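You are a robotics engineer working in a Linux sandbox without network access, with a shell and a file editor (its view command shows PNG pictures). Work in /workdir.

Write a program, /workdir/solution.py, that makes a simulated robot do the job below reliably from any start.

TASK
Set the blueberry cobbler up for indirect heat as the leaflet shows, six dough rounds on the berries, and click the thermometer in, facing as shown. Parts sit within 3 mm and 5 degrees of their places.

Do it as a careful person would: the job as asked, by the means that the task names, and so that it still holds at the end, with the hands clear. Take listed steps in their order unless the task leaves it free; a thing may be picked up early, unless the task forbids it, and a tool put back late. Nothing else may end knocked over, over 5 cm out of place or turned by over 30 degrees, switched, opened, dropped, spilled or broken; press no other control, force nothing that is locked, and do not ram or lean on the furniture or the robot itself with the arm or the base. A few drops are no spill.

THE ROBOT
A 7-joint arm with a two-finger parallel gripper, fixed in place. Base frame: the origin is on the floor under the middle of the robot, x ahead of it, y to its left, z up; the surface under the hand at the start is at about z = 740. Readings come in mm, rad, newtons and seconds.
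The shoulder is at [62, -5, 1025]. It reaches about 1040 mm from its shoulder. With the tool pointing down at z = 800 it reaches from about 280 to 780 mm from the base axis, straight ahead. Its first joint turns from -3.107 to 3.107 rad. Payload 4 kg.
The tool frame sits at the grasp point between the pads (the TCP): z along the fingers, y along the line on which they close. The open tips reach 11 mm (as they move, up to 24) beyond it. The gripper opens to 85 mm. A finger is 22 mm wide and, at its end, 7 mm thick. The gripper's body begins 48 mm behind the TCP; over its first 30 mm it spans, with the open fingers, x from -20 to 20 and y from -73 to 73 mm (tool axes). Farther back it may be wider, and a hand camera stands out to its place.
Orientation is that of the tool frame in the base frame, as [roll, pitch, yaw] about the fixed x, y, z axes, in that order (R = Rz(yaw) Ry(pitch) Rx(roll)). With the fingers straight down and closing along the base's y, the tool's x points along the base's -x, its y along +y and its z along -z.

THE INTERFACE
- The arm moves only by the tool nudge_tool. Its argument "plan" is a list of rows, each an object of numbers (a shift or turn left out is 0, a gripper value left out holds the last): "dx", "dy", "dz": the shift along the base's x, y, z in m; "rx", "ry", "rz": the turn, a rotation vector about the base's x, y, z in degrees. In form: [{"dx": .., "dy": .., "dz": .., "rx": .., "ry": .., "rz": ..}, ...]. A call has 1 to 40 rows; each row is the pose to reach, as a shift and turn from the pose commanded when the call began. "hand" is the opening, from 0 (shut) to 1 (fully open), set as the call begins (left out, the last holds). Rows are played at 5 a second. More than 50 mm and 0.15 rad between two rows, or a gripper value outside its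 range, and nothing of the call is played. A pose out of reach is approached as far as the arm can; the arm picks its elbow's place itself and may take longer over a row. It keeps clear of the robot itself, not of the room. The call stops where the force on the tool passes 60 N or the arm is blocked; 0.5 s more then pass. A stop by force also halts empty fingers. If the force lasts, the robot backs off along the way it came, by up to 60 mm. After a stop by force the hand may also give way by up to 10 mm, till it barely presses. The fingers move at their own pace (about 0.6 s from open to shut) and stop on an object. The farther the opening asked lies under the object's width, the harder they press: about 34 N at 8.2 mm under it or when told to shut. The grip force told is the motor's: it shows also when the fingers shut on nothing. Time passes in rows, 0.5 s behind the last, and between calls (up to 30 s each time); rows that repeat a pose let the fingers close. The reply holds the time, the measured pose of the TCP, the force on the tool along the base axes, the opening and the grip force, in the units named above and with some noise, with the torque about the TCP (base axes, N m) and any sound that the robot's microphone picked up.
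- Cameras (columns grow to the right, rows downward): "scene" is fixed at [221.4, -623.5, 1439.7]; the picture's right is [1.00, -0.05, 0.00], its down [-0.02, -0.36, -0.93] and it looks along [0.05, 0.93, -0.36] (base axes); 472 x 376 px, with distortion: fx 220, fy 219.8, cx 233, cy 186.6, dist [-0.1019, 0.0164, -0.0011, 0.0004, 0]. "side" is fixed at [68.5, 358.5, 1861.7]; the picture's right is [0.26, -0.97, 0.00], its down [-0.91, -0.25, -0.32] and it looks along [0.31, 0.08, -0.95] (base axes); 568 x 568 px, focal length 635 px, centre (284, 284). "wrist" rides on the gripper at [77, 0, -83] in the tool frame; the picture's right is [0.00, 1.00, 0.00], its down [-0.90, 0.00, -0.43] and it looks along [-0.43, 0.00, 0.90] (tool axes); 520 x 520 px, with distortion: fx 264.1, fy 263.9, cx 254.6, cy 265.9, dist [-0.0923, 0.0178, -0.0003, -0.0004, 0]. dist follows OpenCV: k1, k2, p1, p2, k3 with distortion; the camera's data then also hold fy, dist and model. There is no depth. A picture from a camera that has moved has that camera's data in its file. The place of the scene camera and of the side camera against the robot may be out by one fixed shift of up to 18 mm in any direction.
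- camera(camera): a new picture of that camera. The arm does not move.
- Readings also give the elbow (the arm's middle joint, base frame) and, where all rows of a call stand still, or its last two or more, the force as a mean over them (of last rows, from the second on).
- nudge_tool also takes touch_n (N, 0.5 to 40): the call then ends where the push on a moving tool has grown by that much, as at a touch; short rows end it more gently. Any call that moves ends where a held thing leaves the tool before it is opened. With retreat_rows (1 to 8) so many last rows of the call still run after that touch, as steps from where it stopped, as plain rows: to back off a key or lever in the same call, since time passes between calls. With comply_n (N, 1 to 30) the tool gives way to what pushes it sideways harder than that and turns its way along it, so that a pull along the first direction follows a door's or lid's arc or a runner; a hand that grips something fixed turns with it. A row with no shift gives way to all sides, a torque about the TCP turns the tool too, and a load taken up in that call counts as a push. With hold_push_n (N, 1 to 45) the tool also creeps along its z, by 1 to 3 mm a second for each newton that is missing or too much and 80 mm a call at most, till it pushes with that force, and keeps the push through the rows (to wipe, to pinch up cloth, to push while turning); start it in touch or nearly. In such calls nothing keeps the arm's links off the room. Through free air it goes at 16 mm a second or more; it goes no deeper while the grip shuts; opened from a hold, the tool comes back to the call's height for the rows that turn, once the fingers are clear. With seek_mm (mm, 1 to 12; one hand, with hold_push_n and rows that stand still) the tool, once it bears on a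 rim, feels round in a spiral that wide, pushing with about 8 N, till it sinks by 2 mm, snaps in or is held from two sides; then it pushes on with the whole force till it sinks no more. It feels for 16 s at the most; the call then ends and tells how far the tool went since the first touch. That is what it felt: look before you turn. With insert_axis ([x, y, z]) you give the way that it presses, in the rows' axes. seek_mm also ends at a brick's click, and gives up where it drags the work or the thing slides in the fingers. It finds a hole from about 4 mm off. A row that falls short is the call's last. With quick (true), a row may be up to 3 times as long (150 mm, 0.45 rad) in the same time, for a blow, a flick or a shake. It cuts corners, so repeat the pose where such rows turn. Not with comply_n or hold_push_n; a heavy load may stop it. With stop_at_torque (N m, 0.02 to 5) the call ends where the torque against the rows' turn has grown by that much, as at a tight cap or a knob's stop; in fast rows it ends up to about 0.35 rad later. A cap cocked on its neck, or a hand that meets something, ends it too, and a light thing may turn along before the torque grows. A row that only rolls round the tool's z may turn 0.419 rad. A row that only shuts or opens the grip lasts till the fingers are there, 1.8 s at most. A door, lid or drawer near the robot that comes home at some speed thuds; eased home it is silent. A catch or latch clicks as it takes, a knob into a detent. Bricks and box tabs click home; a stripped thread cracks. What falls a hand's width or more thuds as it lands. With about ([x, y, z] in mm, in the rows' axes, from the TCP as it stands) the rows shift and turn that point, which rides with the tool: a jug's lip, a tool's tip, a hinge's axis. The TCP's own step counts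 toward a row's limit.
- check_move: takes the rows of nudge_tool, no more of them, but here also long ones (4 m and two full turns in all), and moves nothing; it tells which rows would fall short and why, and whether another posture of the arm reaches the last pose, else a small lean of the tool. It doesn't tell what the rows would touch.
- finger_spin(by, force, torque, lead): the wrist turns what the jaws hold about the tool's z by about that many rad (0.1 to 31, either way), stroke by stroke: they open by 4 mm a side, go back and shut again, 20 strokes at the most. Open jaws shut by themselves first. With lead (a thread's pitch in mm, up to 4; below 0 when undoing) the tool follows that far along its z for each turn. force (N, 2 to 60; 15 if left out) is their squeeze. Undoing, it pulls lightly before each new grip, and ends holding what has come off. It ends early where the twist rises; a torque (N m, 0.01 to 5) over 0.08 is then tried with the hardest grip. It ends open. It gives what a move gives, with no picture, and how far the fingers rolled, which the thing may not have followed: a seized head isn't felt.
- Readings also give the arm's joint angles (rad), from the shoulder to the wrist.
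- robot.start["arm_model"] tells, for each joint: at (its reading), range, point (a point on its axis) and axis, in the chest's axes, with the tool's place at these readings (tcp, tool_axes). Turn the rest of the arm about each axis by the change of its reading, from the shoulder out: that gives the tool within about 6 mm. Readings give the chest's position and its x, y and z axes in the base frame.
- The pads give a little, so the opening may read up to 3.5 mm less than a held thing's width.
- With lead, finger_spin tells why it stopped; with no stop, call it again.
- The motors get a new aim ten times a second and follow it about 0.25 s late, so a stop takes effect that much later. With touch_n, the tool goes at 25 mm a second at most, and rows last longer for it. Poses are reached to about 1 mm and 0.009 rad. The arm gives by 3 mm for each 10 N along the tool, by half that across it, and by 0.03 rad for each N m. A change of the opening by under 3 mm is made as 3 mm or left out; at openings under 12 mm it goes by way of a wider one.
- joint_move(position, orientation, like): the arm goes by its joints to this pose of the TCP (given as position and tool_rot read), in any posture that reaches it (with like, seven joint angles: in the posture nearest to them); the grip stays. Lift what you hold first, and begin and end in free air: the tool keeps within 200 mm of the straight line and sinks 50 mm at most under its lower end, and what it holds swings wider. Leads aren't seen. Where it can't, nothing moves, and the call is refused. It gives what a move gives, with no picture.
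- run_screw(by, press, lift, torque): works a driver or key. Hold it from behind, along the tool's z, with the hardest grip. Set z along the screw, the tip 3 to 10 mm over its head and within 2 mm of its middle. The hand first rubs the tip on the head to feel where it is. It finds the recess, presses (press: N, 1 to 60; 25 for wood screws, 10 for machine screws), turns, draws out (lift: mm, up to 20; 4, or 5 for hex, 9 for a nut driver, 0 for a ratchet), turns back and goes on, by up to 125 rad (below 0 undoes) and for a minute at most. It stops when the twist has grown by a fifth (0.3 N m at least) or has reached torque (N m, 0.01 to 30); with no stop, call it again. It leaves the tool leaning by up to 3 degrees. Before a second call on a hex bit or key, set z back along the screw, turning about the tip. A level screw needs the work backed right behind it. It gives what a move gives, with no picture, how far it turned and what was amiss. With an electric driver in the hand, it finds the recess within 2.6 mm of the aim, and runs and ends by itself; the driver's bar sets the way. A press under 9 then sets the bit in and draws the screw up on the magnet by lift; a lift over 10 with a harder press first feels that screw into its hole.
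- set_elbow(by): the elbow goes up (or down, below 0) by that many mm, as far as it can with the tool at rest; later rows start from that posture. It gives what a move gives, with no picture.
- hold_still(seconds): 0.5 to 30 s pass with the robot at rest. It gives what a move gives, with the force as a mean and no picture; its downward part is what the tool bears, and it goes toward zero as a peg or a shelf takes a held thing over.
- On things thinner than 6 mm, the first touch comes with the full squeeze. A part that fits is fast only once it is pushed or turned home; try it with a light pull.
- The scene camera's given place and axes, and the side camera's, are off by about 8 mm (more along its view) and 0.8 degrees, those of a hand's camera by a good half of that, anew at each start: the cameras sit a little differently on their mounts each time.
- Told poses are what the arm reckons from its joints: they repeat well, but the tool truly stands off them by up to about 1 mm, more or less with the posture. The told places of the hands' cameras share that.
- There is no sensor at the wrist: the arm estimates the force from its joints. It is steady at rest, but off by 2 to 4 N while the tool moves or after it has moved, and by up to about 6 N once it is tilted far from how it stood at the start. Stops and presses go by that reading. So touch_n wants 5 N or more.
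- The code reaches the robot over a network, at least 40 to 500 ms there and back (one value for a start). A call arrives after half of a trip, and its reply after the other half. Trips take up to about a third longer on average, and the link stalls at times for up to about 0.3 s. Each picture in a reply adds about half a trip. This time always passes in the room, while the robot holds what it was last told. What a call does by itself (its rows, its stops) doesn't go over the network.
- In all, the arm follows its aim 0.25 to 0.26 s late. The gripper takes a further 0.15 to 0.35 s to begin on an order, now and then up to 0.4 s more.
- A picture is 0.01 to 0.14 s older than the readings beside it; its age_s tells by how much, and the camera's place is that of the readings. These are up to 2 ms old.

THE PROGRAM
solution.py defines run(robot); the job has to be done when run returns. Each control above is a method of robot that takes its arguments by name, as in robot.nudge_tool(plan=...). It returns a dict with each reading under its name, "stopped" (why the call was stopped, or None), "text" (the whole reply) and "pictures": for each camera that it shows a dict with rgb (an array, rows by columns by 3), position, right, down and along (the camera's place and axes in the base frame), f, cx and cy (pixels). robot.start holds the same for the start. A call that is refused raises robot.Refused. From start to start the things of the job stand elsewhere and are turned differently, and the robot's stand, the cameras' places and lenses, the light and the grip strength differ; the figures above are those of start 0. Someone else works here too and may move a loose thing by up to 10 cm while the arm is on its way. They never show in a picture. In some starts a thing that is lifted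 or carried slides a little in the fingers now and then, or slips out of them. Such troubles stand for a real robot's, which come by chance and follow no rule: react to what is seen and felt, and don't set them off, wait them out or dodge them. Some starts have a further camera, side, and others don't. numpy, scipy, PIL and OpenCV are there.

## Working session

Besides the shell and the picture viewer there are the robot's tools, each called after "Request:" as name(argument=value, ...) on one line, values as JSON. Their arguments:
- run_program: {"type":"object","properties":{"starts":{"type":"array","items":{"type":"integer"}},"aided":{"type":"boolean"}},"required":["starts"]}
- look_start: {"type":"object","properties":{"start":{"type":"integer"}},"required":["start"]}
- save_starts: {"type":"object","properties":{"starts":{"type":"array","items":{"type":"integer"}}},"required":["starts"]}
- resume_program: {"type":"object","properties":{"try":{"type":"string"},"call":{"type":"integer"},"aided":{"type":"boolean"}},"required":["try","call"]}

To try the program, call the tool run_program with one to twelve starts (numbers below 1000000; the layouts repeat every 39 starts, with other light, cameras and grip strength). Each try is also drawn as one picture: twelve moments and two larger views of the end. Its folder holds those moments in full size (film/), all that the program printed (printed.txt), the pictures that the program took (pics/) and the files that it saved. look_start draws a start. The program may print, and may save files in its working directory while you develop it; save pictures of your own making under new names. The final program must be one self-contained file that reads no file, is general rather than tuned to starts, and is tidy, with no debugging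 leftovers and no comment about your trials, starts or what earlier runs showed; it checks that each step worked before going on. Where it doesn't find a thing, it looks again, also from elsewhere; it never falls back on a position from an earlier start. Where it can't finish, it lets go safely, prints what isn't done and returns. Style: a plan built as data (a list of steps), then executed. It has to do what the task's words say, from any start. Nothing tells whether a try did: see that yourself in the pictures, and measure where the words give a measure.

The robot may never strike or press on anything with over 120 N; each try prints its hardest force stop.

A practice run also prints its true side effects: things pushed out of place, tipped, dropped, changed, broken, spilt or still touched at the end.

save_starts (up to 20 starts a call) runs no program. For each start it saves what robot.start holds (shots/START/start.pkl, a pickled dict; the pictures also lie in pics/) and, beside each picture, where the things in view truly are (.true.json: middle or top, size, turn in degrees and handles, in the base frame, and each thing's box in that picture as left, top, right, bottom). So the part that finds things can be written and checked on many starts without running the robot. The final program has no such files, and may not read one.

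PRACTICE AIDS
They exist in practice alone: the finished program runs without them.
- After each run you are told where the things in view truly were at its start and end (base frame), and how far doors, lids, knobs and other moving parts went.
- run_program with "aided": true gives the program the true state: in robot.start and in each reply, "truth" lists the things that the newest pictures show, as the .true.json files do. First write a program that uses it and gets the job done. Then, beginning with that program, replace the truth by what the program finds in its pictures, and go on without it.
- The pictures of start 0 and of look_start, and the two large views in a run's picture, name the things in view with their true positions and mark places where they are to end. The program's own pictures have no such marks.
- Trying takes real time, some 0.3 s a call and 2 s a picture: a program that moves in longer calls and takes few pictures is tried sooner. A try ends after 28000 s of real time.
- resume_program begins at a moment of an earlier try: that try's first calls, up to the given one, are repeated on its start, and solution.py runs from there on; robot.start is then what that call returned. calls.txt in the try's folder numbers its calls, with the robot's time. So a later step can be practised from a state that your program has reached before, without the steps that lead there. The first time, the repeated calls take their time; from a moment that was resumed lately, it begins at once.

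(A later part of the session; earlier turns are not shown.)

```bash
cd /workdir; cat src/p2_vision.py
```

```text
# ---------------------------------------------------------------------------------------------------- pictures

def warmth(rgb):
    return 250 * (rgb[..., :1] - rgb[..., 2:]) / (rgb.sum(-1, keepdims=True) + 40)


CUES = {
    "dark": lambda rgb: -rgb.mean(-1, keepdims=True),
    "bright": lambda rgb: rgb[..., :2].mean(-1, keepdims=True),
    "steel": lambda rgb: 2 * rgb[..., 2:],
    "dough": lambda rgb: rgb @ np.float32([[-.8], [2.1], [-.9]]),
    "warm": warmth,
    "blue": lambda rgb: -warmth(rgb),
    "any": lambda rgb: rgb / 3 ** .5,
}


def sample(image, pixels):
    """The picture's values at any array of pixel places; channels make the last axis."""
    flat = pixels.reshape(-1, pixels.shape[-2], 2).astype(np.float32)
    values = cv2.remap(image, flat, None, cv2.INTER_LINEAR, borderMode=cv2.BORDER_REPLICATE)
    return values.reshape(*pixels.shape[:-1], -1)


class Shot:
    """A picture of the wrist camera. `mount` is how the camera truly sits, against its told pose."""

    def __init__(self, picture, opening, mount):
        self.rgb = np.asarray(picture["rgb"], np.float32)
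        self.focal = vec(picture["f"], picture.get("fy", picture["f"]))
        self.centre = vec(picture["cx"], picture["cy"])
        self.distortion = vec(*picture.get("dist", np.zeros(5)))
        self.told = shift(*picture["position"])
        self.told[:3, :3] = Rotation.from_matrix(np.c_[picture["right"], picture["down"], picture["along"]]).as_matrix()
        self.tool = self.told @ inverse(CAMERA)
        self.opening = opening
        self.slopes = {}
        self.seat(mount)

    def seat(self, mount):
        """Takes on the camera's mount (None while unknown) and masks the hand out."""
        self.pose = self.told if mount is None else self.told @ mount
        self.eye = place(self.pose)
        self.free = np.zeros(self.rgb.shape[:2], np.uint8)
        self.free[5:-5, 5:-5] = 1
        rim = 56 if mount is None else 9
        blocks = [[(x, y, z) for x in (-24, 24) for y in (-40, 40) for z in (-48, -70)]]
        sections = finger_sections(self.opening)[:-1]
        for side in (-1, 1):
            for pair in zip(sections, sections[1:]):
                blocks.append([(x * half, side * y, z) for z, half, *ys in pair for y in ys for x in (-1, 1)])
        for block in blocks:
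            hull = cv2.convexHull(self.project(apply(self.tool, block)).astype(np.int32))
            cv2.fillConvexPoly(self.free, hull, 0)
            cv2.polylines(self.free, [hull], True, 0, rim)

    def project(self, points):
        c = (points - self.eye) @ self.pose[:3, :3]
        x, y = (c[..., i] / np.maximum(c[..., 2], 1) for i in (0, 1))
        k1, k2, p1, p2, k3 = self.distortion
        r2 = np.minimum(x * x + y * y, 4)
        g = 1 + r2 * (k1 + r2 * (k2 + r2 * k3))
        return self.centre + self.focal * np.stack([x * g + 2 * p1 * x * y + p2 * (r2 + 2 * x * x),
                                                    y * g + 2 * p2 * x * y + p1 * (r2 + 2 * y * y)], -1)

    def rays(self, pixels):
        """The lines of sight through pixels, in the camera's axes."""
        flat = ((pixels - self.centre) / self.focal).reshape(-1, 1, 2)
        ideal = cv2.undistortPointsIter(flat, np.eye(3), self.distortion, None, None, (3, 30, 1e-9))[:, 0]
        return unit(np.c_[ideal, np.ones(len(ideal))])

    def shows(self, pixels):
        column, row = (np.clip(pixels[..., i], 0, self.free.shape[1 - i] - 1).astype(int) for i in (0, 1))
        return self.free[row, column] > 0

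    def colours(self, points):
        """The colours of those of the points that are in view."""
        pixels = self.project(points)
        return sample(self.rgb, pixels)[self.shows(pixels)]

    def slope(self, cue, pixels, normals):
        """How steeply the cue falls along `normals`; for "any", how steeply the colour changes."""
        if cue not in self.slopes:
            image = cv2.GaussianBlur(CUES[cue](self.rgb), (0, 0), .6)
            self.slopes[cue] = [cv2.Sobel(image, cv2.CV_32F, *order, scale=-1 / 8) for order in ((1, 0), (0, 1))]
        fall = sum(sample(self.slopes[cue][i], pixels) * normals[:, None, i, None] for i in (0, 1))
        return np.linalg.norm(fall, axis=-1) if cue == "any" else fall[..., 0]


# ---------------------------------------------------------------------------------------------------- shapes

# Points along a part's edges, each with the edge's direction and the way outwards, in which the `cue` falls. A `rib`
# of that half-width falls on both sides. The edge is only seen where the line of sight, outwards over upwards, has
# a slope within `view`.
Edges = namedtuple("Edges", "points along outward cue rib view")
Shape = namedtuple("Shape", "name edges size symmetry")
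ALWAYS, FROM_INSIDE = (-np.inf, np.inf), (-np.inf, 0)


def line(a, b, cue, rib=0., view=ALWAYS, spacing=6.):
    a, b = vec(*a), vec(*b)
    count = max(2, int(np.linalg.norm(b - a) / spacing))
    along = np.tile(unit(b - a), (count, 1))
    points = a + (b - a) * ((np.arange(count) + .5) / count)[:, None]
    return Edges(points, along, unit(np.cross(along, UP)), cue, rib, view)


def arc(centre, radius, cue, rib=0., view=ALWAYS, span=(0, 360), spacing=2.):
    count = max(2, int(np.radians(span[1] - span[0]) * radius / spacing))
    angle = np.radians(span[0] + (span[1] - span[0]) * (np.arange(count) + .5) / count)
    outward = np.c_[np.cos(angle), np.sin(angle), 0 * angle]
    return Edges(vec(*centre) + radius * outward, np.cross(UP, outward), outward, cue, rib, view)


def join(*pieces):
    return Edges(*(np.vstack([piece[i] for piece in pieces]) for i in range(3)), *pieces[0][3:])


def outline(a, b, z, corner, *style):
    """A rectangle of half-sizes a and b with round corners."""
    pieces = []
    for k, (x, y) in enumerate([(a, b), (b, a)] * 2):
        quarter = turn("z", 90 * k)
        pieces.append(line(*apply(quarter, [(x, corner - y, z), (x, y - corner, z)]), *style, spacing=4.))
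        if corner:
            middle = apply(quarter, (x - corner, y - corner, z))
            pieces.append(arc(middle, corner, *style, span=(90 * k, 90 * k + 90), spacing=4.))
    return join(*pieces)


GRATE_TOP, SOCKET_TOP = 18., 34.
SOCKET_PLACE = vec(131, -78.5, SOCKET_TOP)
GRATE = Shape("grate", [
    outline(145.7, 95.9, 16.6, 0, "dark", 0, FROM_INSIDE),
    join(*[line((x, -62, 17.6), (x, 62, 17.6), "steel", 4.5, spacing=12.) for x in np.arange(-6, 7) * 20.1]),
], (146, 96, 26), 180)
SOCKET = Shape("socket", [arc((0, 0, 0), 10.3, "any", spacing=1.5), arc((0, 0, -2.2), 3.3, "dark", spacing=.8)],
               (11, 11, 0), 0)
SHIELD = Shape("heat shield", [
    outline(112.2, 77.2, 19.6, 9, "warm", 0, FROM_INSIDE),
    outline(113.5, 78.5, 19.8, 10, "bright", 1.1),
], (115, 80, 20), 180)
TRIVET = Shape("trivet", [
    outline(107, 72, 25.2, 0, "any", 1.4),
    join(*[line((x, -66, 28.2), (x, 66, 28.2), "any", 1.3, spacing=8.) for x in np.arange(-4, 5) * 22]),
], (110, 75, 30), 180)
DISH = Shape("dish", [
    outline(91, 62.7, 48.7, 21, "blue", 2.6),
    join(*[line((x, -14, 46), (x, 14, 46), "blue", 4., spacing=4.) for x in (-121, 121)],
         *[line((97 * s, y, 46), (110 * s, y, 46), "blue", 4., spacing=4.) for s in (-1, 1) for y in (-24, 24)]),
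], (127, 65, 52), 180)
ROUND = Shape("dough round", [
    arc((0, 0, 19.8), 20.3, "dough", 0, (-np.inf, -.2)),
    arc((0, 0, 12), 21.7, "dough", 0, (-.2, .12)),
    arc((0, 0, 2), 21, "dough", 0, (.12, np.inf)),
    arc((0, 0, 19.8), 20.3, "bright", 0, (.15, np.inf)),
], (22, 22, 20), 0)
ROUND_FROM_AFAR = ROUND._replace(edges=[arc((0, 0, 19.5), 21, "dough")])
THERMOMETER = Shape("thermometer", [
    arc((0, 0, 7), 21.7, "any"),
    line((26, 0, 0), (34, 0, 0), "any", 4., spacing=1.),
    line((42, 0, 0), (49, 0, 0), "any", 3., spacing=1.),
], (54, 23, 7), 360)
BOARD = Shape("board", [outline(115, 65, 7.5, 0, "warm")], (115, 65, 8), 180)
BLOCK = Shape("block", [outline(30, 30, 22, 0, "any"), arc((0, 0, 22), 4, "dark", spacing=1.5)], (30, 30, 22), 90)


# ---------------------------------------------------------------------------------------------------- finding things

# `support` is the share of the edge in view that the pictures bear out, `doubt` the worst error to expect of the place.
Sighting = namedtuple("Sighting", "pose support doubt")
Match = namedtuple("Match", "shot points normals found weight")

FLAT = vec(30, 30, .01, .01, .01, 15)
LOOSE = vec(30, 30, 10, 15, 15, 15)


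def hidden(eye, points, blockers):
    """Which of the points lie behind the top of one of the blockers, given as (pose, size)."""
    behind = np.zeros(len(points), bool)
    for pose, (a, b, top) in blockers:
        start, ends = apply(inverse(pose), eye), apply(inverse(pose), points)
        share = (top - start[2]) / np.minimum(ends[:, 2] - start[2], -1e-6)
        cross = start + (ends - start) * share[:, None]
        behind |= (share < 1) & (abs(cross[:, 0]) < a + 2) & (abs(cross[:, 1]) < b + 2)
    return behind


def match_edges(shot, edges, pose, reach, blockers=()):
    """Looks for each edge point in the picture, up to `reach` pixels to either side of where it should be."""
    points, along, outward = apply(pose, edges.points), edges.along @ pose[:3, :3].T, edges.outward @ pose[:3, :3].T
    pixels = shot.project(points)
    way = unit(shot.project(points + along) - pixels)
    normals = np.c_[way[:, 1], -way[:, 0]]
    normals *= np.where(((shot.project(points + outward) - pixels) * normals).sum(1) < 0, -1, 1)[:, None]
    across = unit(np.cross(along, points - shot.eye))
    half = abs(((shot.project(points + edges.rib * across) - pixels) * normals).sum(1))[:, None]
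    seen = shot.shows(pixels + normals * (half + 1)) & shot.shows(pixels - normals * (half + 1))
    seen &= ~hidden(shot.eye, points, blockers)
    sight = shot.eye - points
    slant = (sight * outward).sum(1) / np.maximum(sight @ pose[:3, 2], 1e-6)
    seen &= (edges.view[0] < slant) & (slant < edges.view[1])
    if not seen.any():
        return None
    pixels, normals, half = pixels[seen], normals[seen], half[seen]
    steps = np.arange(-reach - .5, reach + .6, .5)
    strength = shot.slope(edges.cue, pixels[:, None] + normals[:, None] * (steps + half)[..., None], normals)
    if edges.rib:
        other = shot.slope(edges.cue, pixels[:, None] + normals[:, None] * (steps - half)[..., None], -normals)
        strength = (np.sqrt(np.maximum(strength, 0) + 1) + np.sqrt(np.maximum(other, 0) + 1)) ** 2 / 4 - 1
    peaks = (strength[:, 1:-1] >= strength[:, :-2]) & (strength[:, 1:-1] > strength[:, 2:])
    best = np.argmax(peaks * strength[:, 1:-1] / (1 + (steps[1:-1] / reach) ** 2), 1)
    rows = np.arange(len(best))
    left, top, right = (strength[rows, best + k] for k in range(3))
    offset = steps[best + 1] + np.clip(.25 * (left - right) / np.minimum(left - 2 * top + right, -1e-6), -.5, .5)
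    weight = peaks[rows, best] * np.clip((top - 1.5) / 3, 0, 1)
    return Match(shot, edges.points[seen], normals, (pixels * normals).sum(1) + offset, weight)


def misses(matches, pose):
    return np.concatenate([(m.shot.project(apply(pose, m.points)) * m.normals).sum(1) - m.found for m in matches])


def fit(shape, shots, guess, freedom=FLAT, reach=6., blockers=()):
    """Moves a shape from `guess` onto its edges in the pictures. `freedom` tells how far it may be off, in its own
    axes: three shifts and three turns."""
    step = np.zeros(6)
    while True:
        matches = [match_edges(shot, edges, guess @ twist(step), reach, blockers)
                   for shot in shots for edges in shape.edges]
        matches = [m for m in matches if m is not None]
        if not matches:
            return Sighting(guess, 0., np.inf)
        weight = np.concatenate([m.weight for m in matches])
        miss = misses(matches, guess @ twist(step))
        slopes = np.stack([misses(matches, guess @ twist(step + .05 * e)) - miss for e in np.eye(6)], 1) / .05
        change = np.zeros(6)
        for _ in range(4):
            trust = weight / (1 + ((miss + slopes @ change) / (reach / 3.5)) ** 2) ** 2
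            normal = slopes.T * trust @ slopes + np.diag(freedom ** -2.)
            change = -np.linalg.solve(normal, slopes.T @ (trust * miss) + step / freedom ** 2)
        step += change
        if reach <= 2:
            support = np.mean(weight * (abs(miss + slopes @ change) < 1))
            doubt = np.sqrt(np.linalg.eigvalsh(np.linalg.inv(normal)[:3, :3]).max())
            return Sighting(guess @ twist(step), support, doubt)
        reach *= .8


def plan_view(shots, cue, centre, extent, cell):
    """The direction of the cue's edges, as complex numbers, on a level grid about `centre`."""
    ticks = np.arange(-extent, extent, cell)
    grid = centre + np.stack([*np.meshgrid(ticks, ticks), np.zeros((len(ticks),) * 2)], -1)
    total, weights = 0, 1e-9
    for shot in shots:
        pixels = shot.project(grid)
        image = cv2.GaussianBlur(sample(cv2.GaussianBlur(CUES[cue](shot.rgb), (0, 0), .6), pixels), (0, 0), .6)
        fall = -(cv2.Sobel(image, cv2.CV_32F, 1, 0) + 1j * cv2.Sobel(image, cv2.CV_32F, 0, 1)) / 8
        if cue == "any":
            fall = (fall ** 2).sum(-1)
        sharpness = (shot.eye[2] - centre[2]) * 300 ** 2 / np.linalg.norm(grid - shot.eye, axis=-1) ** 3
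        weight = shot.shows(pixels) * sharpness ** 2
        total = total + weight * fall / (abs(fall) + (16 if cue == "any" else 4))
        weights = weights + weight
    return total / weights


def search(shape, shots, centre, radius, count, taken=()):
    """The likeliest level poses of a shape whose origin lies within `radius` of `centre`, at its height, and not in
    one of the `taken` places, given as (pose, size)."""
    cell = 3. if max(shape.size) > 80 else 2.
    extent = radius + np.hypot(*shape.size[:2]) + 10
    top = centre + UP * shape.edges[0].points[0, 2]
    views = {cue: plan_view(shots, cue, top, extent, cell) for cue in {edges.cue for edges in shape.edges}}
    side = len(next(iter(views.values())))
    size = (fft.next_fast_len(side),) * 2
    spectra = {cue: fft.fft2(view.astype(np.complex64), size) for cue, view in views.items()}
    best, angles = np.full((side, side), -1.), np.zeros((side, side))
    for angle in np.arange(0, max(shape.symmetry, 1), 1.2 * np.degrees(cell / np.hypot(*shape.size[:2])) * 1.5):
        product = 0
        for edges in shape.edges:
            spin = np.exp(1j * np.radians(angle))
            points, outward = (spin * (v[:, 0] + 1j * v[:, 1]) for v in (edges.points, edges.outward))
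            template = np.zeros(size, np.complex64)
            for way in (outward, -outward) if edges.rib else (outward,):
                cells = (points + edges.rib * way) / cell
                index = np.round(cells.imag).astype(int), np.round(cells.real).astype(int)
                np.add.at(template, index, (way ** 2 if edges.cue == "any" else way) / (2 if edges.rib else 1))
            product = product + spectra[edges.cue] * np.conj(fft.fft2(template))
        score = fft.ifft2(product).real[:side, :side]
        angles[score > best] = angle
        best = np.maximum(best, score)
    x, y = np.meshgrid(*[np.arange(side) * cell - extent] * 2)
    best[np.hypot(x, y) > radius] = -1
    for pose, size in taken:
        local = apply(inverse(pose), centre + np.stack([x, y, 0 * x], -1))
        best[(abs(local[..., :2]) < vec(*size[:2]) + min(shape.size[:2]) / 2).all(-1)] = -1
    poses = []
    for _ in range(count):
        at = np.unravel_index(best.argmax(), best.shape)
        if best[at] <= 0:
            break
        poses.append(shift(*centre + (x[at], y[at], 0)) @ turn("z", angles[at]))
        best[np.hypot(x - x[at], y - y[at]) < 15] = -1
    return poses


def best_shots(shots, shape, pose, count):
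    """The shots that show a shape at this pose largest and most complete."""
    points = apply(pose, shape.edges[0].points)

    def worth(shot):
        sight = shot.eye - place(pose)
        return shot.shows(shot.project(points)).mean() ** 3 * sight[2] / np.linalg.norm(sight) ** 3
    return sorted(shots, key=worth, reverse=True)[:count]
```

```bash
cd /workdir; cat src/p2z_calib.py; cat dev/lib.py; cat dev/collect.py
```

```text
# ---------------------------------------------------------------------------------------------------- the camera's mount

def common_features(shots):
    """Features seen in two shots: the numbers of the shots and the lines of sight in each."""
    sift, matcher, features, pairs = cv2.SIFT_create(900, contrastThreshold=.02, enable_precise_upscale=True), cv2.BFMatcher(), {}, []
    for i, shot in enumerate(shots):
        keys, looks = sift.detectAndCompute(shot.rgb.mean(-1).astype(np.uint8), shot.free)
        if len(keys) < 10:
            continue
        rays = shot.rays(np.array([key.pt for key in keys]))
        for j, (other_rays, other_looks) in features.items():
            pairs += [(i, j, rays[m.queryIdx], other_rays[m.trainIdx])
                      for m, second in matcher.knnMatch(looks, other_looks, 2) if m.distance < .7 * second.distance]
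        features[i] = rays, looks
    return [np.array(column) for column in zip(*pairs)]


def find_mount(shots):
    """How the camera sits on the hand, from what several shots have in common."""
    first, second, rays_a, rays_b = common_features(shots)
    told = np.array([shot.told for shot in shots])

    def crossings(poses, use):
        """By how many pixels each pair of lines of sight misses, how far off the nearer end is, and at what angle."""
        i, j = first[use], second[use]
        a, b = np.einsum("nij,nj->ni", poses[i, :3, :3], rays_a[use]), np.einsum("nij,nj->ni", poses[j, :3, :3], rays_b[use])
        base, normal = poses[j, :3, 3] - poses[i, :3, 3], np.cross(a, b)
        sine = np.linalg.norm(normal, axis=1) + 1e-9
        far_a, far_b = ((np.cross(base, ray) * normal).sum(1) / sine ** 2 for ray in (b, a))
        return (base * normal).sum(1) / sine / (np.hypot(far_a, far_b) + 1e-9) * shots[0].focal[0], np.minimum(far_a, far_b), sine

    miss, far, sine = crossings(told, slice(None))
    use = np.flatnonzero((abs(miss) < 20) & (far > 100) & (far < 900) & (sine > .1))
    step = np.zeros(6)
    for scale in (5, 2, 1):
        step = least_squares(lambda s: crossings(told @ twist(s), use)[0], step, loss="cauchy", f_scale=scale).x
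    use = use[abs(crossings(told @ twist(step), use)[0]) < 1.2]
    use = use[::len(use) // 2500 + 1]

    def errors(x):
        """Each told pose may itself be slightly off: x holds the mount and then six values a shot."""
        slips = np.array([twist(slip * vec(.5, .5, .5, .05, .05, .05)) for slip in x[6:].reshape(-1, 6)])
        return np.r_[np.tanh(2 * crossings(told @ slips @ twist(x[:6]), use)[0]), x[6:], x[:6] / vec(8, 8, 8, 1, 1, 1)]
    return twist(least_squares(errors, np.r_[step, np.zeros(6 * len(shots))], max_nfev=15).x[:6])
import pickle,glob,sys,time,os
exec(''.join(open(f).read() for f in sorted(glob.glob('/workdir/src/p[12]*.py'))))
np.set_printoptions(precision=2,suppress=True,linewidth=200)
def oldmount(x): return twist(np.r_[x[:3],np.degrees(x[3:]/100)])
def dataset(f,mount=None):
    d=pickle.load(open(f,'rb')); S={k:Shot(v['pic'],85.2,mount) for k,v in d.items()}; T={}
    for v in d.values():
        for t in v['truth']: T[(t['name'],tuple(t['centre']))]=t
    return S,list(T.values())
FILES=sorted(glob.glob('/workdir/runs/01[45]_*/data.pkl'))
def tr(T,n): return [t for t in T if n in t['name']]
def tpose(t,z=740): return shift(*t['centre'][:2],z)@turn('z',t['yaw'])
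def show(shot,items,size=480,S=4,gain=1.,pad=12,matches=True,text=''):
    im=cv2.resize(np.clip(255*(shot.rgb/255)**(1/gain),0,255).astype('u1'),None,fx=S,fy=S,interpolation=cv2.INTER_CUBIC); U=[]
    for shape,pose in items:
        for e in shape.edges: U.append(shot.project(apply(pose,e.points)))
    U=(np.vstack(U)+.5)*S-.5; lo=np.clip(U.min(0)-pad*S,0,500*S).astype(int); hi=np.clip(U.max(0)+pad*S,20*S,520*S).astype(int); hi=np.maximum(hi,lo+20)
    im=im[lo[1]:hi[1],lo[0]:hi[0]]; k=size/max(im.shape[:2]); im=cv2.resize(im,None,fx=k,fy=k,interpolation=cv2.INTER_AREA)
    for u in (U-lo)*k: cv2.circle(im,tuple(int(c*16) for c in np.clip(u,-9999,9999)),14,(255,0,0),-1,cv2.LINE_AA,4)
    o=np.zeros((size,size,3),'u1'); o[:im.shape[0],:im.shape[1]]=im[:size,:size]; cv2.putText(o,text,(3,14),0,.5,(255,0,255),1); return o
def sheet(ims,n,f='/workdir/dev/v2.png'):
    ims=list(ims)
    while len(ims)%n: ims.append(ims[0]*0)
    cv2.imwrite(f,np.vstack([np.hstack(ims[i:i+n]) for i in range(0,len(ims),n)])[...,::-1])
_M={}
def calibrated(f):
    p='/workdir/dev/mounts.pkl'; M=pickle.load(open(p,'rb')) if os.path.exists(p) else {}
    if f not in M:
        S,T=dataset(f); M[f]=find_mount([s for k,s in S.items() if k[0] in 'gz' or k in ('s0','s1','s2','start')]); pickle.dump(M,open(p,'wb'))
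    return dataset(f,M[f])
import numpy as np, cv2, json, pickle
from scipy.spatial.transform import Rotation as Rot
A=lambda v: np.array(v,float)
def unit(v): v=A(v); return v/np.linalg.norm(v)
def Rz(a): c,s=np.cos(a),np.sin(a); return A([[c,-s,0],[s,c,0],[0,0,1]])
def Ry(a): c,s=np.cos(a),np.sin(a); return A([[c,0,s],[0,1,0],[-s,0,c]])
def Rx(a): c,s=np.cos(a),np.sin(a); return A([[1,0,0],[0,c,-s],[0,s,c]])
def wrap(a): return (a+np.pi)%(2*np.pi)-np.pi
rad=np.radians
CAM_P=A([77.,0,-83]); CAM_R=A([[0,1,0],[-0.9027,0,-0.4303],[-0.4303,0,0.9027]]).T
SH=A([60,0,1024.8]); L1,L2,L3=420.8,314.3,309.5
def ik(p,R):
    w=A(p)-L3*R[:,2]-SH; d=np.linalg.norm(w); q1=np.arctan2(w[1],w[0])
    c=(d*d-L1*L1-L2*L2)/(2*L1*L2)
    q4=np.arccos(np.clip(c,-1,1))
    q2=np.arctan2(np.hypot(w[0],w[1]),w[2])-np.arctan2(L2*np.sin(q4),L1+L2*np.cos(q4))
    M=(Rz(q1)@Ry(q2+q4)).T@R@Rz(np.pi)
    q6=np.arccos(np.clip(M[2,2],-1,1)); q5=-np.arctan2(M[1,2],M[0,2]); q7=-np.arctan2(M[2,1],-M[2,0])
    return A([q1,q2,0,q4,q5,q6,q7]),d
def fk(q):
    R=Rz(q[0])@Ry(q[1]); e=SH+L1*R[:,2]; R=R@Rz(-q[2])@Ry(q[3]); w=e+L2*R[:,2]
    R=R@Rz(-q[4])@Ry(q[5])@Rz(-q[6])@Rz(np.pi); return w+L3*R[:,2],R
def feasible(p,R,reach=722):
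    q,d=ik(p,R); return 260<d<reach and q[3]<2.45 and abs(q[4])<2.2 and 0.2<q[5]<1.98 and abs(q[6])<2.85
class Arm:
    def __init__(s,robot):
        s.robot=robot; s.take(robot.start); s.p=s.mp.copy(); s.R=s.mR.copy()
    def take(s,r):
        s.r=r; s.mp=A(r['position']); s.mR=Rot.from_euler('xyz',r['tool_rot']).as_matrix(); return r
    def rows(s,poses,**kw):
        for k in range(0,len(poses),40):
            rows=[]
            for p,R in poses[k:k+40]:
                a=(p-s.p)/1000; b=np.degrees(Rot.from_matrix(R@s.R.T).as_rotvec())
                rows.append(dict(zip(['dx','dy','dz','rx','ry','rz'],map(float,[*a,*b]))))
            r=s.take(s.robot.nudge_tool(plan=rows,**kw)); s.p,s.R=p.copy(),R.copy()
            if not getattr(s,'quiet',0) or r['stopped']: print('go',np.round(p,1),'->',s.mp,'stop',r['stopped'],'F',r['wrist_force'],'T',r['ft_torque'],'op',r['opening'],r['gripper_force'],'t',r['time_s'])
            ex=[l for l in r['text'].split('\n') if l.split(':')[0] not in ('time_s','position','tool_rot','wrist_force','ft_torque','opening','gripper_force','joint angles','elbow','mean force','chest position','chest axes',"joints allow a turn about the tool's z of")]
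            if ex: print('   ',ex, r['joint angles'])
            if r['stopped'] or 'out of reach' in r['text']: s.p=s.mp.copy(); s.R=s.mR.copy(); break
        return r
    def go(s,p,R=None,step=45,turn=.14,hold=0,**kw):
        R=s.R if R is None else R
        d=A(p)-s.p; w=Rot.from_matrix(R@s.R.T).as_rotvec()
        n=int(max(1,np.ceil(np.linalg.norm(d)/step),np.ceil(np.linalg.norm(w)/turn)))
        return s.rows([(s.p+d*i/n,Rot.from_rotvec(w*i/n).as_matrix()@s.R) for i in list(range(1,n+1))+[n]*hold],**kw)
    def swing(s,p,R,**kw):
        q0,q1=ik(s.p,s.R)[0],ik(p,R)[0]; q0[6]+=2*np.pi*np.round((s.r['joint angles'][6]-q0[6])/2/np.pi)
        P=[fk(q0+(q1-q0)*t) for t in np.linspace(0,1,400)]; out=[]; lp,lR=s.p,s.R
        for pp,RR in P:
            if np.linalg.norm(pp-lp)>40 or Rot.from_matrix(RR@lR.T).magnitude()>.125: out.append((pp,RR)); lp,lR=pp,RR
        out.append((A(p),R)); return s.rows(out,**kw)
    def jmove(s,p,R):
        r=s.take(s.robot.joint_move(position=[float(x) for x in p],orientation=[float(x) for x in Rot.from_matrix(R).as_euler('xyz')],like=[float(x) for x in ik(p,R)[0]]))
        s.p,s.R=A(p),R.copy(); print('jmove',np.round(p,1),s.mp,r['joint angles'],ik(p,R)[0].round(2),r['time_s'])
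    def grip(s,mm,n=5): return s.rows([(s.p,s.R)]*n,hand=float(np.clip(mm/85,0,1)))
    def cam(s,name,c='wrist'):
        r=s.robot.camera(camera=c); pic=r['pictures'][c]; r['arm']={k:v for k,v in s.r.items() if k!='pictures'}
        pickle.dump(r,open(name+'.pkl','wb')); cv2.imwrite(name+'.png',pic['rgb'][...,::-1]); s.truth=r.get('truth'); return pic
def down(yaw_deg): return Rz(rad(yaw_deg))@np.diag([-1.,1,-1])
def view(target,az,el,dist,zmin=800,ups=(15,20,10,25,5,0,30)):
    "camera sees target along heading az, el degrees below level"
    d=Rz(rad(az))@A([np.cos(rad(el)),0,-np.sin(rad(el))]); c=A(target)-d*dist
    e1=Rz(rad(az))@A([0,1,0]); e2=np.cross(d,e1); best=None
    for roll in sorted(range(-180,180,15),key=abs):
        for up in ups:
            x=np.cos(rad(roll))*e1+np.sin(rad(roll))*e2
            C=np.c_[x,np.cross(d,x),d]@Rx(-rad(up)); R=C@CAM_R.T; R=Rot.from_matrix(R).as_matrix(); p=c-R@CAM_P
            low=min((p+R@A(v))[2] for v in [(11,50,12),(11,-50,12),(-11,50,12),(-11,-50,12),(0,75,-50),(0,-75,-50),(105,0,-83),(-50,0,-100),(50,0,-300),(-50,0,-300)])
            if low>=zmin and feasible(p,R): return p,R
    print('no view',target,az,el); return None
def tip(w): return 10.3+57.15*(np.sqrt(1-((w/2-5)/57.15)**2)-.755)
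def frame(head,lean):
    "camera on the side of heading (deg); fingers lean towards it"
    return Rz(rad(head))@Ry(-rad(lean))@np.diag([1.,-1,-1])
def truth(a,name,cam='side',tag=None):
    a.cam(tag or 'tmp',cam); L=[t for t in a.truth if name in t['name']]
    for t in L: print('   TRUTH',tag,t['name'],t['centre'],t['yaw'],t['tilt'],t['foot_top_z'])
    return L
def still(a,s=1.):
    r=a.take(a.robot.hold_still(seconds=s)); print('   still',r['position'],r['tool_rot'],r['wrist_force'],r['ft_torque'],r['opening'],r['gripper_force']); return r
def get(a,name):
    for c in ('side','wrist','scene'):
        r=a.robot.camera(camera=c); L=[t for t in r['truth'] if name in t['name']]
        if L: return L[0]
import time
def over(target,h,turn=0,lean=10,slant=0):
    az=np.degrees(np.arctan2(target[1],target[0]-60))
    for extra in range(0,60,4):
        Q=Rz(rad(az))@Ry(-rad(extra))@Rz(-rad(az)); R=Q@frame(az+turn,lean+slant); d=R@Ry(-rad(lean))@A([0,0,1])
        p=A(target)-d*h-R@CAM_P
        if feasible(p,R,700): return p,R
def run(robot):
    a=Arm(robot); out={}; T={}; t0=time.time()
    def shot(name,p,R):
        try: r=a.take(robot.joint_move(position=[float(x) for x in p],orientation=[float(x) for x in Rot.from_matrix(R).as_euler('xyz')],like=[float(x) for x in ik(p,R)[0]]))
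        except robot.Refused as e: print(name,'REFUSED',e); return
        t1=time.time(); c=robot.camera(camera='wrist'); out[name]=dict(pic=c['pictures']['wrist'],arm={k:v for k,v in r.items() if k not in('pictures','truth')},truth=c['truth'])
        for t in c['truth']: T[(t['name'],tuple(t['centre']) if 'round' in t['name'] else 0)]=t
        0 and print(name,r['time_s'],round(t1-t0,1),round(time.time()-t0,1),(A(r['position'])-p).round(1),np.round(A(r['joint angles'])-ik(p,R)[0],2),c['pictures']['wrist'].get('age_s'))
    out['start']=dict(pic=robot.start['pictures']['wrist'],truth=robot.start['truth'])
    a0=np.degrees(np.arctan2(a.p[1],a.p[0]-60)); L=[(az,330,540,32) for az in (a0,min(a0+35,60),a0-35)]
    for i,(az,r,h,lean) in enumerate(L):
        R=frame(az,lean); c=A([60,0,740+h])+Rz(rad(az))@A([r+(90 if lean>10 else 0),0,0]); shot(f's{i}',c-R@CAM_P,R)
    f=lambda n:[t for t in T.values() if n in t['name']]
    G=f('baking')[0]; g=A([*G['centre'][:2],758])
    for i,(turn,slant,h) in enumerate([(-100,0,330),(-50,25,330),(0,0,300),(45,-20,330),(95,0,330)]):
        shot(f'g{i}',*over(g,h,turn,10,slant))
    X=Rz(rad(G['yaw']))@A([1,0,0]); Y=Rz(rad(G['yaw']))@A([0,1,0])
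    if Y@(g-[60,0,0])<0: X,Y=-X,-Y
    for i,(x,y) in enumerate([(290,-40),(0,-170),(-270,-130)]): shot(f'z{i}',*over(g+X*x+Y*y,420,0,20))
    for n,z,h in (('shield',760,250),('thermo',750,200),('trivet',768,250),('dish',790,240)):
        for t in f(n)[:1]: shot(n,*over([*t['centre'][:2],z],h))
    for i,t in enumerate(f('round')[:2]): shot(f'round{i}',*over([*t['centre'][:2],765],190))
    pickle.dump(out,open('data.pkl','wb'))
```

View /workdir/start0/pics/000_side.png

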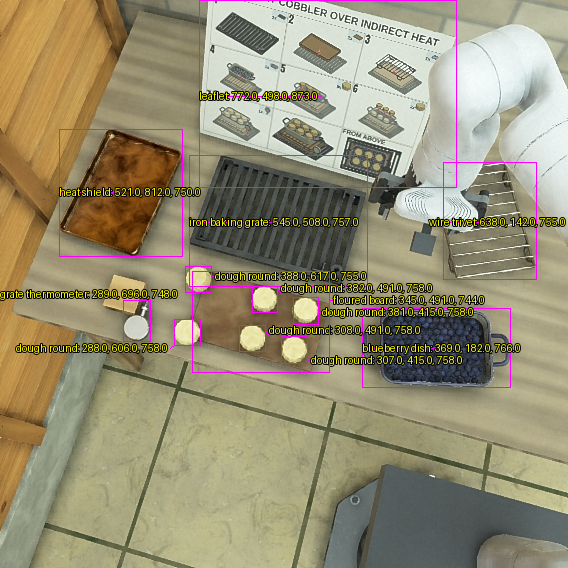

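View /workdir/dev/sheet0.png

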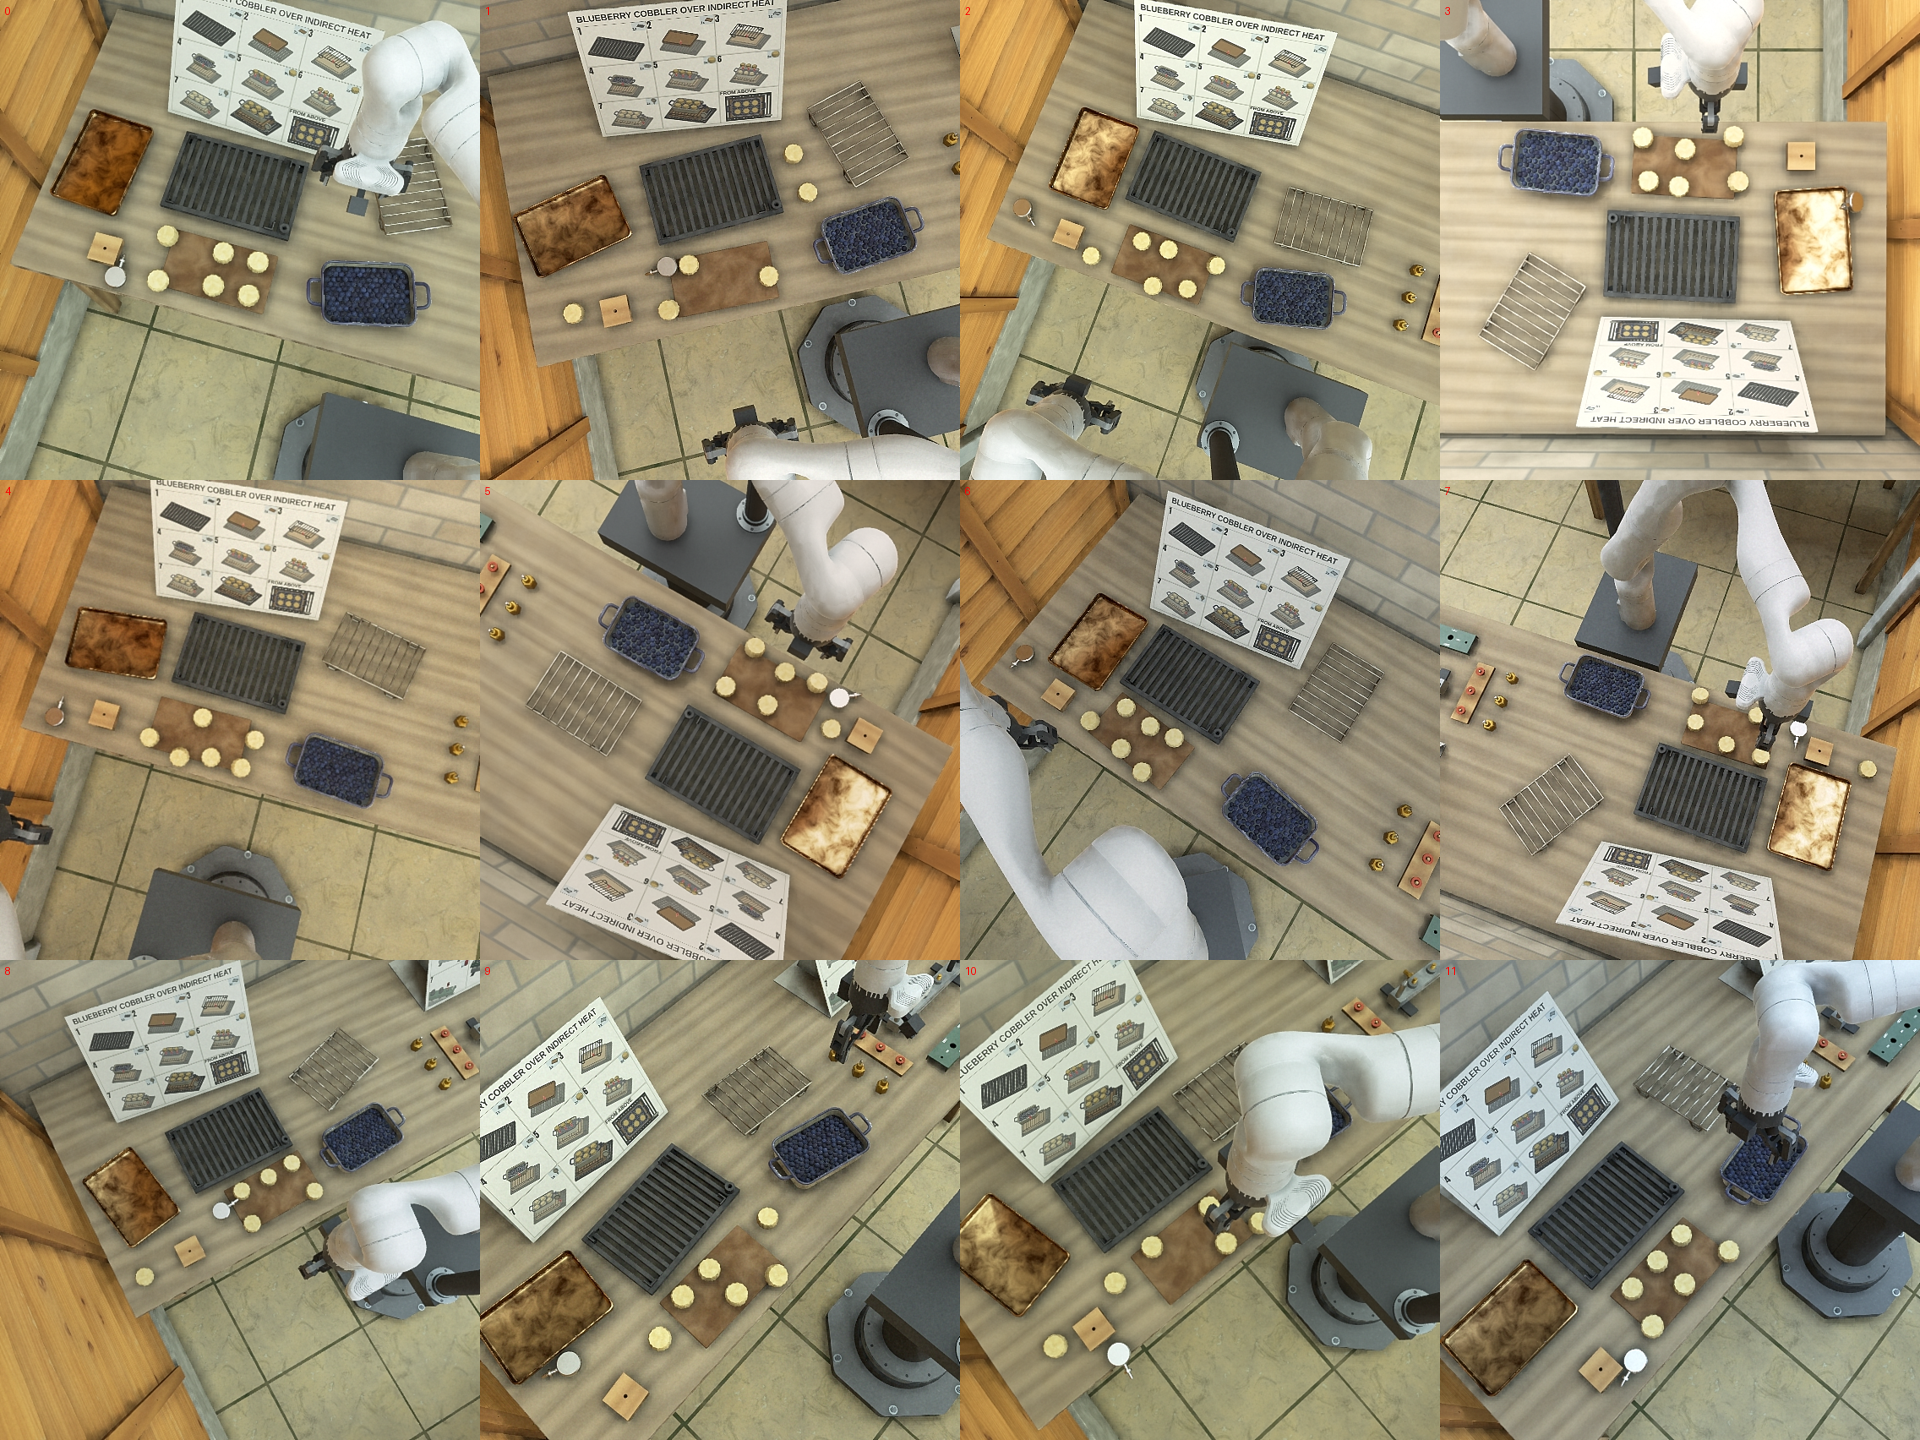

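```bash
cd /workdir; ls runs; ls shots/0 shots/0/pics; cat shots/0/pics/000_side.true.json | head -c 5000; cat dev/t12.py; cat dev/t11.py
```

```text
002_start1
004_start0
005_start0
006_start15
007_start15
008_start7
009_start20
009_start4
010_start32
011_start15
012_start15
013_start15
014_start0
014_start3
015_start40
015_start41
015_start43
015_start44
015_start45
015_start46
015_start47
015_start48
015_start49
015_start50
015_start51
015_start52
shots/0:
pics
start.pkl

shots/0/pics:
000_scene.json
000_scene.png
000_scene.true.json
000_side.json
000_side.png
000_side.true.json
000_wrist.json
000_wrist.png
000_wrist.true.json
{"time_s": 0.0, "things": [{"name": "iron baking grate", "centre": [545.0, 508.0, 757.0], "size": [292.0, 192.0, 34.0], "yaw": -91.0, "tilt": 0, "foot_top_z": [740.0, 774.0], "box": [189, 155, 367, 286]}, {"name": "heat shield", "centre": [521.0, 812.0, 750.0], "size": [230.0, 160.0, 20.0], "yaw": 176.0, "tilt": 0, "foot_top_z": [740.0, 760.0], "box": [59, 129, 182, 256]}, {"name": "wire trivet", "centre": [638.0, 142.0, 755.0], "size": [219.0, 149.0, 30.0], "yaw": -156.0, "tilt": 0, "foot_top_z": [740.0, 770.0], "box": [443, 162, 536, 279]}, {"name": "blueberry dish", "centre": [369.0, 182.0, 766.0], "size": [255.0, 130.0, 52.0], "yaw": -77.0, "tilt": 0, "foot_top_z": [740.0, 792.0], "handles": [[342.0, 300.0, 786.0], [396.0, 64.0, 786.0]], "box": [362, 308, 510, 387]}, {"name": "dough round", "centre": [288.0, 606.0, 758.0], "size": [44.0, 44.0, 20.0], "yaw": 1.0, "tilt": 0, "foot_top_z": [748.0, 768.0], "box": [174, 319, 200, 345]}, {"name": "dough round", "centre": [308.0, 491.0, 758.0], "size": [44.0, 44.0, 20.0], "yaw": -68.0, "tilt": 0, "foot_top_z": [748.0, 768.0], "box": [239, 325, 265, 351]}, {"name": "dough round", "centre": [307.0,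 415.0, 758.0], "size": [44.0, 44.0, 20.0], "yaw": -45.0, "tilt": 0, "foot_top_z": [748.0, 768.0], "box": [281, 336, 307, 363]}, {"name": "dough round", "centre": [388.0, 617.0, 755.0], "size": [44.0, 44.0, 20.0], "yaw": 38.0, "tilt": 16, "foot_top_z": [737.0, 773.0], "box": [185, 266, 211, 292]}, {"name": "dough round", "centre": [382.0, 491.0, 758.0], "size": [44.0, 44.0, 20.0], "yaw": 1.0, "tilt": 0, "foot_top_z": [748.0, 768.0], "box": [252, 286, 277, 312]}, {"name": "dough round", "centre": [381.0, 415.0, 758.0], "size": [44.0, 44.0, 20.0], "yaw": 24.0, "tilt": 0, "foot_top_z": [748.0, 768.0], "box": [293, 297, 318, 324]}, {"name": "grate thermometer", "centre": [289.0, 696.0, 748.0], "size": [46.0, 16.0, 77.0], "yaw": -92.0, "tilt": 91, "foot_top_z": [739.0, 756.0], "box": [123, 300, 150, 341]}, {"name": "floured board", "centre": [345.0, 491.0, 744.0], "size": [230.0, 130.0, 8.0], "yaw": -91.0, "tilt": 0, "foot_top_z": [740.0, 748.0], "box": [192, 271, 329, 372]}, {"name": "leaflet", "centre": [772.0, 498.0, 873.0], "size": [420.0, 193.0, 265.0], "yaw": -93.0, "tilt": 0, "foot_top_z": [740.0, 1005.0], "box": [199, 0, 456, 187]}]}from lib import *
src=open('t7.py').read(); exec(src[src.index('def refine'):src.index('D=[')])
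D=[calibrated(f) for f in FILES]
def ortho(s,pose,a,b,k):
    X,Y=np.meshgrid(np.arange(-a,a,1/k),np.arange(b,-b,-1/k)); u=s.project(apply(pose,np.stack([X,Y,0*X],-1))); return sample(s.rgb,u),s.shows(u)[...,None]
acc=0;n=0;K=[];th=0;lf=0;ln=0
for S,T in D:
    g=tpose(tr(T,'baking')[0]); V=[S[f'g{i}'] for i in range(5)]
    for s in V:
        G=fit(GRATE,[s],g).pose; im,w=ortho(s,G@shift(z=26),150,100,6); acc=acc+im*w; n=n+w
    G=fit(GRATE,V,g).pose; r=fit(SOCKET,V,G@shift(*SOCKET_PLACE),vec(5,5,5,.01,.01,.01),4.); r2=fit(SOCKET,V,G@turn('z',180)@shift(*SOCKET_PLACE),vec(1,1,.1,.01,.01,.01),3.); K.append([*place(inverse(G)@r.pose),r.support,r2.support])
    for t in tr(T,'leaflet')[:1]: print(t['size'],t['foot_top_z'],place(inverse(g)@tpose(t)),end=' ')
print(np.array(K).T,np.mean(K,0))
im=np.clip((acc/n-30)*3.2,0,255).astype('u1')
for x in (-14-119,-14+119): im[::6,int(round((x+150)*6))]=255,0,0
for y in (-84,84): im[int(round((100-y)*6)),::6]=255,0,0
sheet([im],1)
data=[];E=[]
for S,T in D:
    for t in tr(T,'round'):
        g=tpose(t,t['centre'][2]-10); sh=best_shots(S.values(),ROUND,g,4)
        if t['tilt']<2: data.append((sh,g))
        r=fit(ROUND,sh,g@shift(2,2,2),vec(30,30,10,20,20,.01)); E.append([t['tilt'],tilt(r.pose),*(apply(r.pose,(0,0,10))-t['centre']),r.support])
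E=np.array(E); print(E[E[:,0]>2].T); print(E[E[:,0]<=2].mean(0),E[E[:,0]<=2].std(0),E[:,5].min())
fs=[lambda i,P,j=j:(i==j)*unit(P*vec(1,1,0)) for j in range(4)]+[lambda i,P,j=j:(i==j)*(UP+0*P) for j in (0,2,3)]
print(refine(ROUND,data,fs))
from lib import *
ims=[]
for f in FILES:
    S,T=calibrated(f); G=tpose(tr(T,'baking')[0]); out=f[-16:-9]
    V=[s for k,s in S.items() if k[0] in 'gz' or k in ('s0','s1','s2','start')]; taken=[(G,GRATE.size),(tpose(tr(T,'shield')[0]),SHIELD.size),(tpose(tr(T,'dish')[0]),DISH.size)]
    for shape,n in ((TRIVET,'trivet'),(BOARD,'board')):
        if not tr(T,n): continue
        g=tpose(tr(T,n)[0]); R=[fit(shape,best_shots(V,shape,p,2),p) for p in search(shape,V,place(G),560,3,taken)]
        out+='  '+n+' '.join(' %4.0f s%.2f'%(np.linalg.norm(place(r.pose)-place(g)),r.support) for r in R)
    print(out)
    out=''
    for p in search(ROUND,V,place(G)+UP*5,560,9):
        sh=best_shots(V,ROUND,p,3); r=fit(ROUND,sh,p,vec(30,30,10,10,10,.01)); c=apply(r.pose,(0,0,10))
        t=min(tr(T,'round')+tr(T,'thermo'),key=lambda t:np.linalg.norm(vec(*t['centre'])-c)); d=np.linalg.norm(vec(*t['centre'])-c)
        col=np.median(np.vstack([s.colours(apply(r.pose,arc((0,0,20),10,'').points)) for s in sh]),0)
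        out+=' [%s%.0f s%.2f %d,%d,%d]'%(t['name'][0],d,r.support,*col)
    print('   ',out)
    t=tr(T,'thermo')[0]; g=shift(*t['centre'])@turn('z',t['yaw']+90)@shift(-15.5); ims.append(show(S['thermo'],[(THERMOMETER,g)],300,pad=25,text=str(t['tilt'])))
    t=min(tr(T,'round'),key=lambda t:np.linalg.norm(vec(*t['centre'])-S['round0'].eye)); r=fit(ROUND,[S['round0'],S['round1']],tpose(t,t['centre'][2]-10),vec(30,30,10,10,10,.01)); ims.append(show(S['round0'],[(ROUND,r.pose)],300,text='%d %d'%(t['tilt'],tilt(r.pose))))
sheet(ims,6)
```

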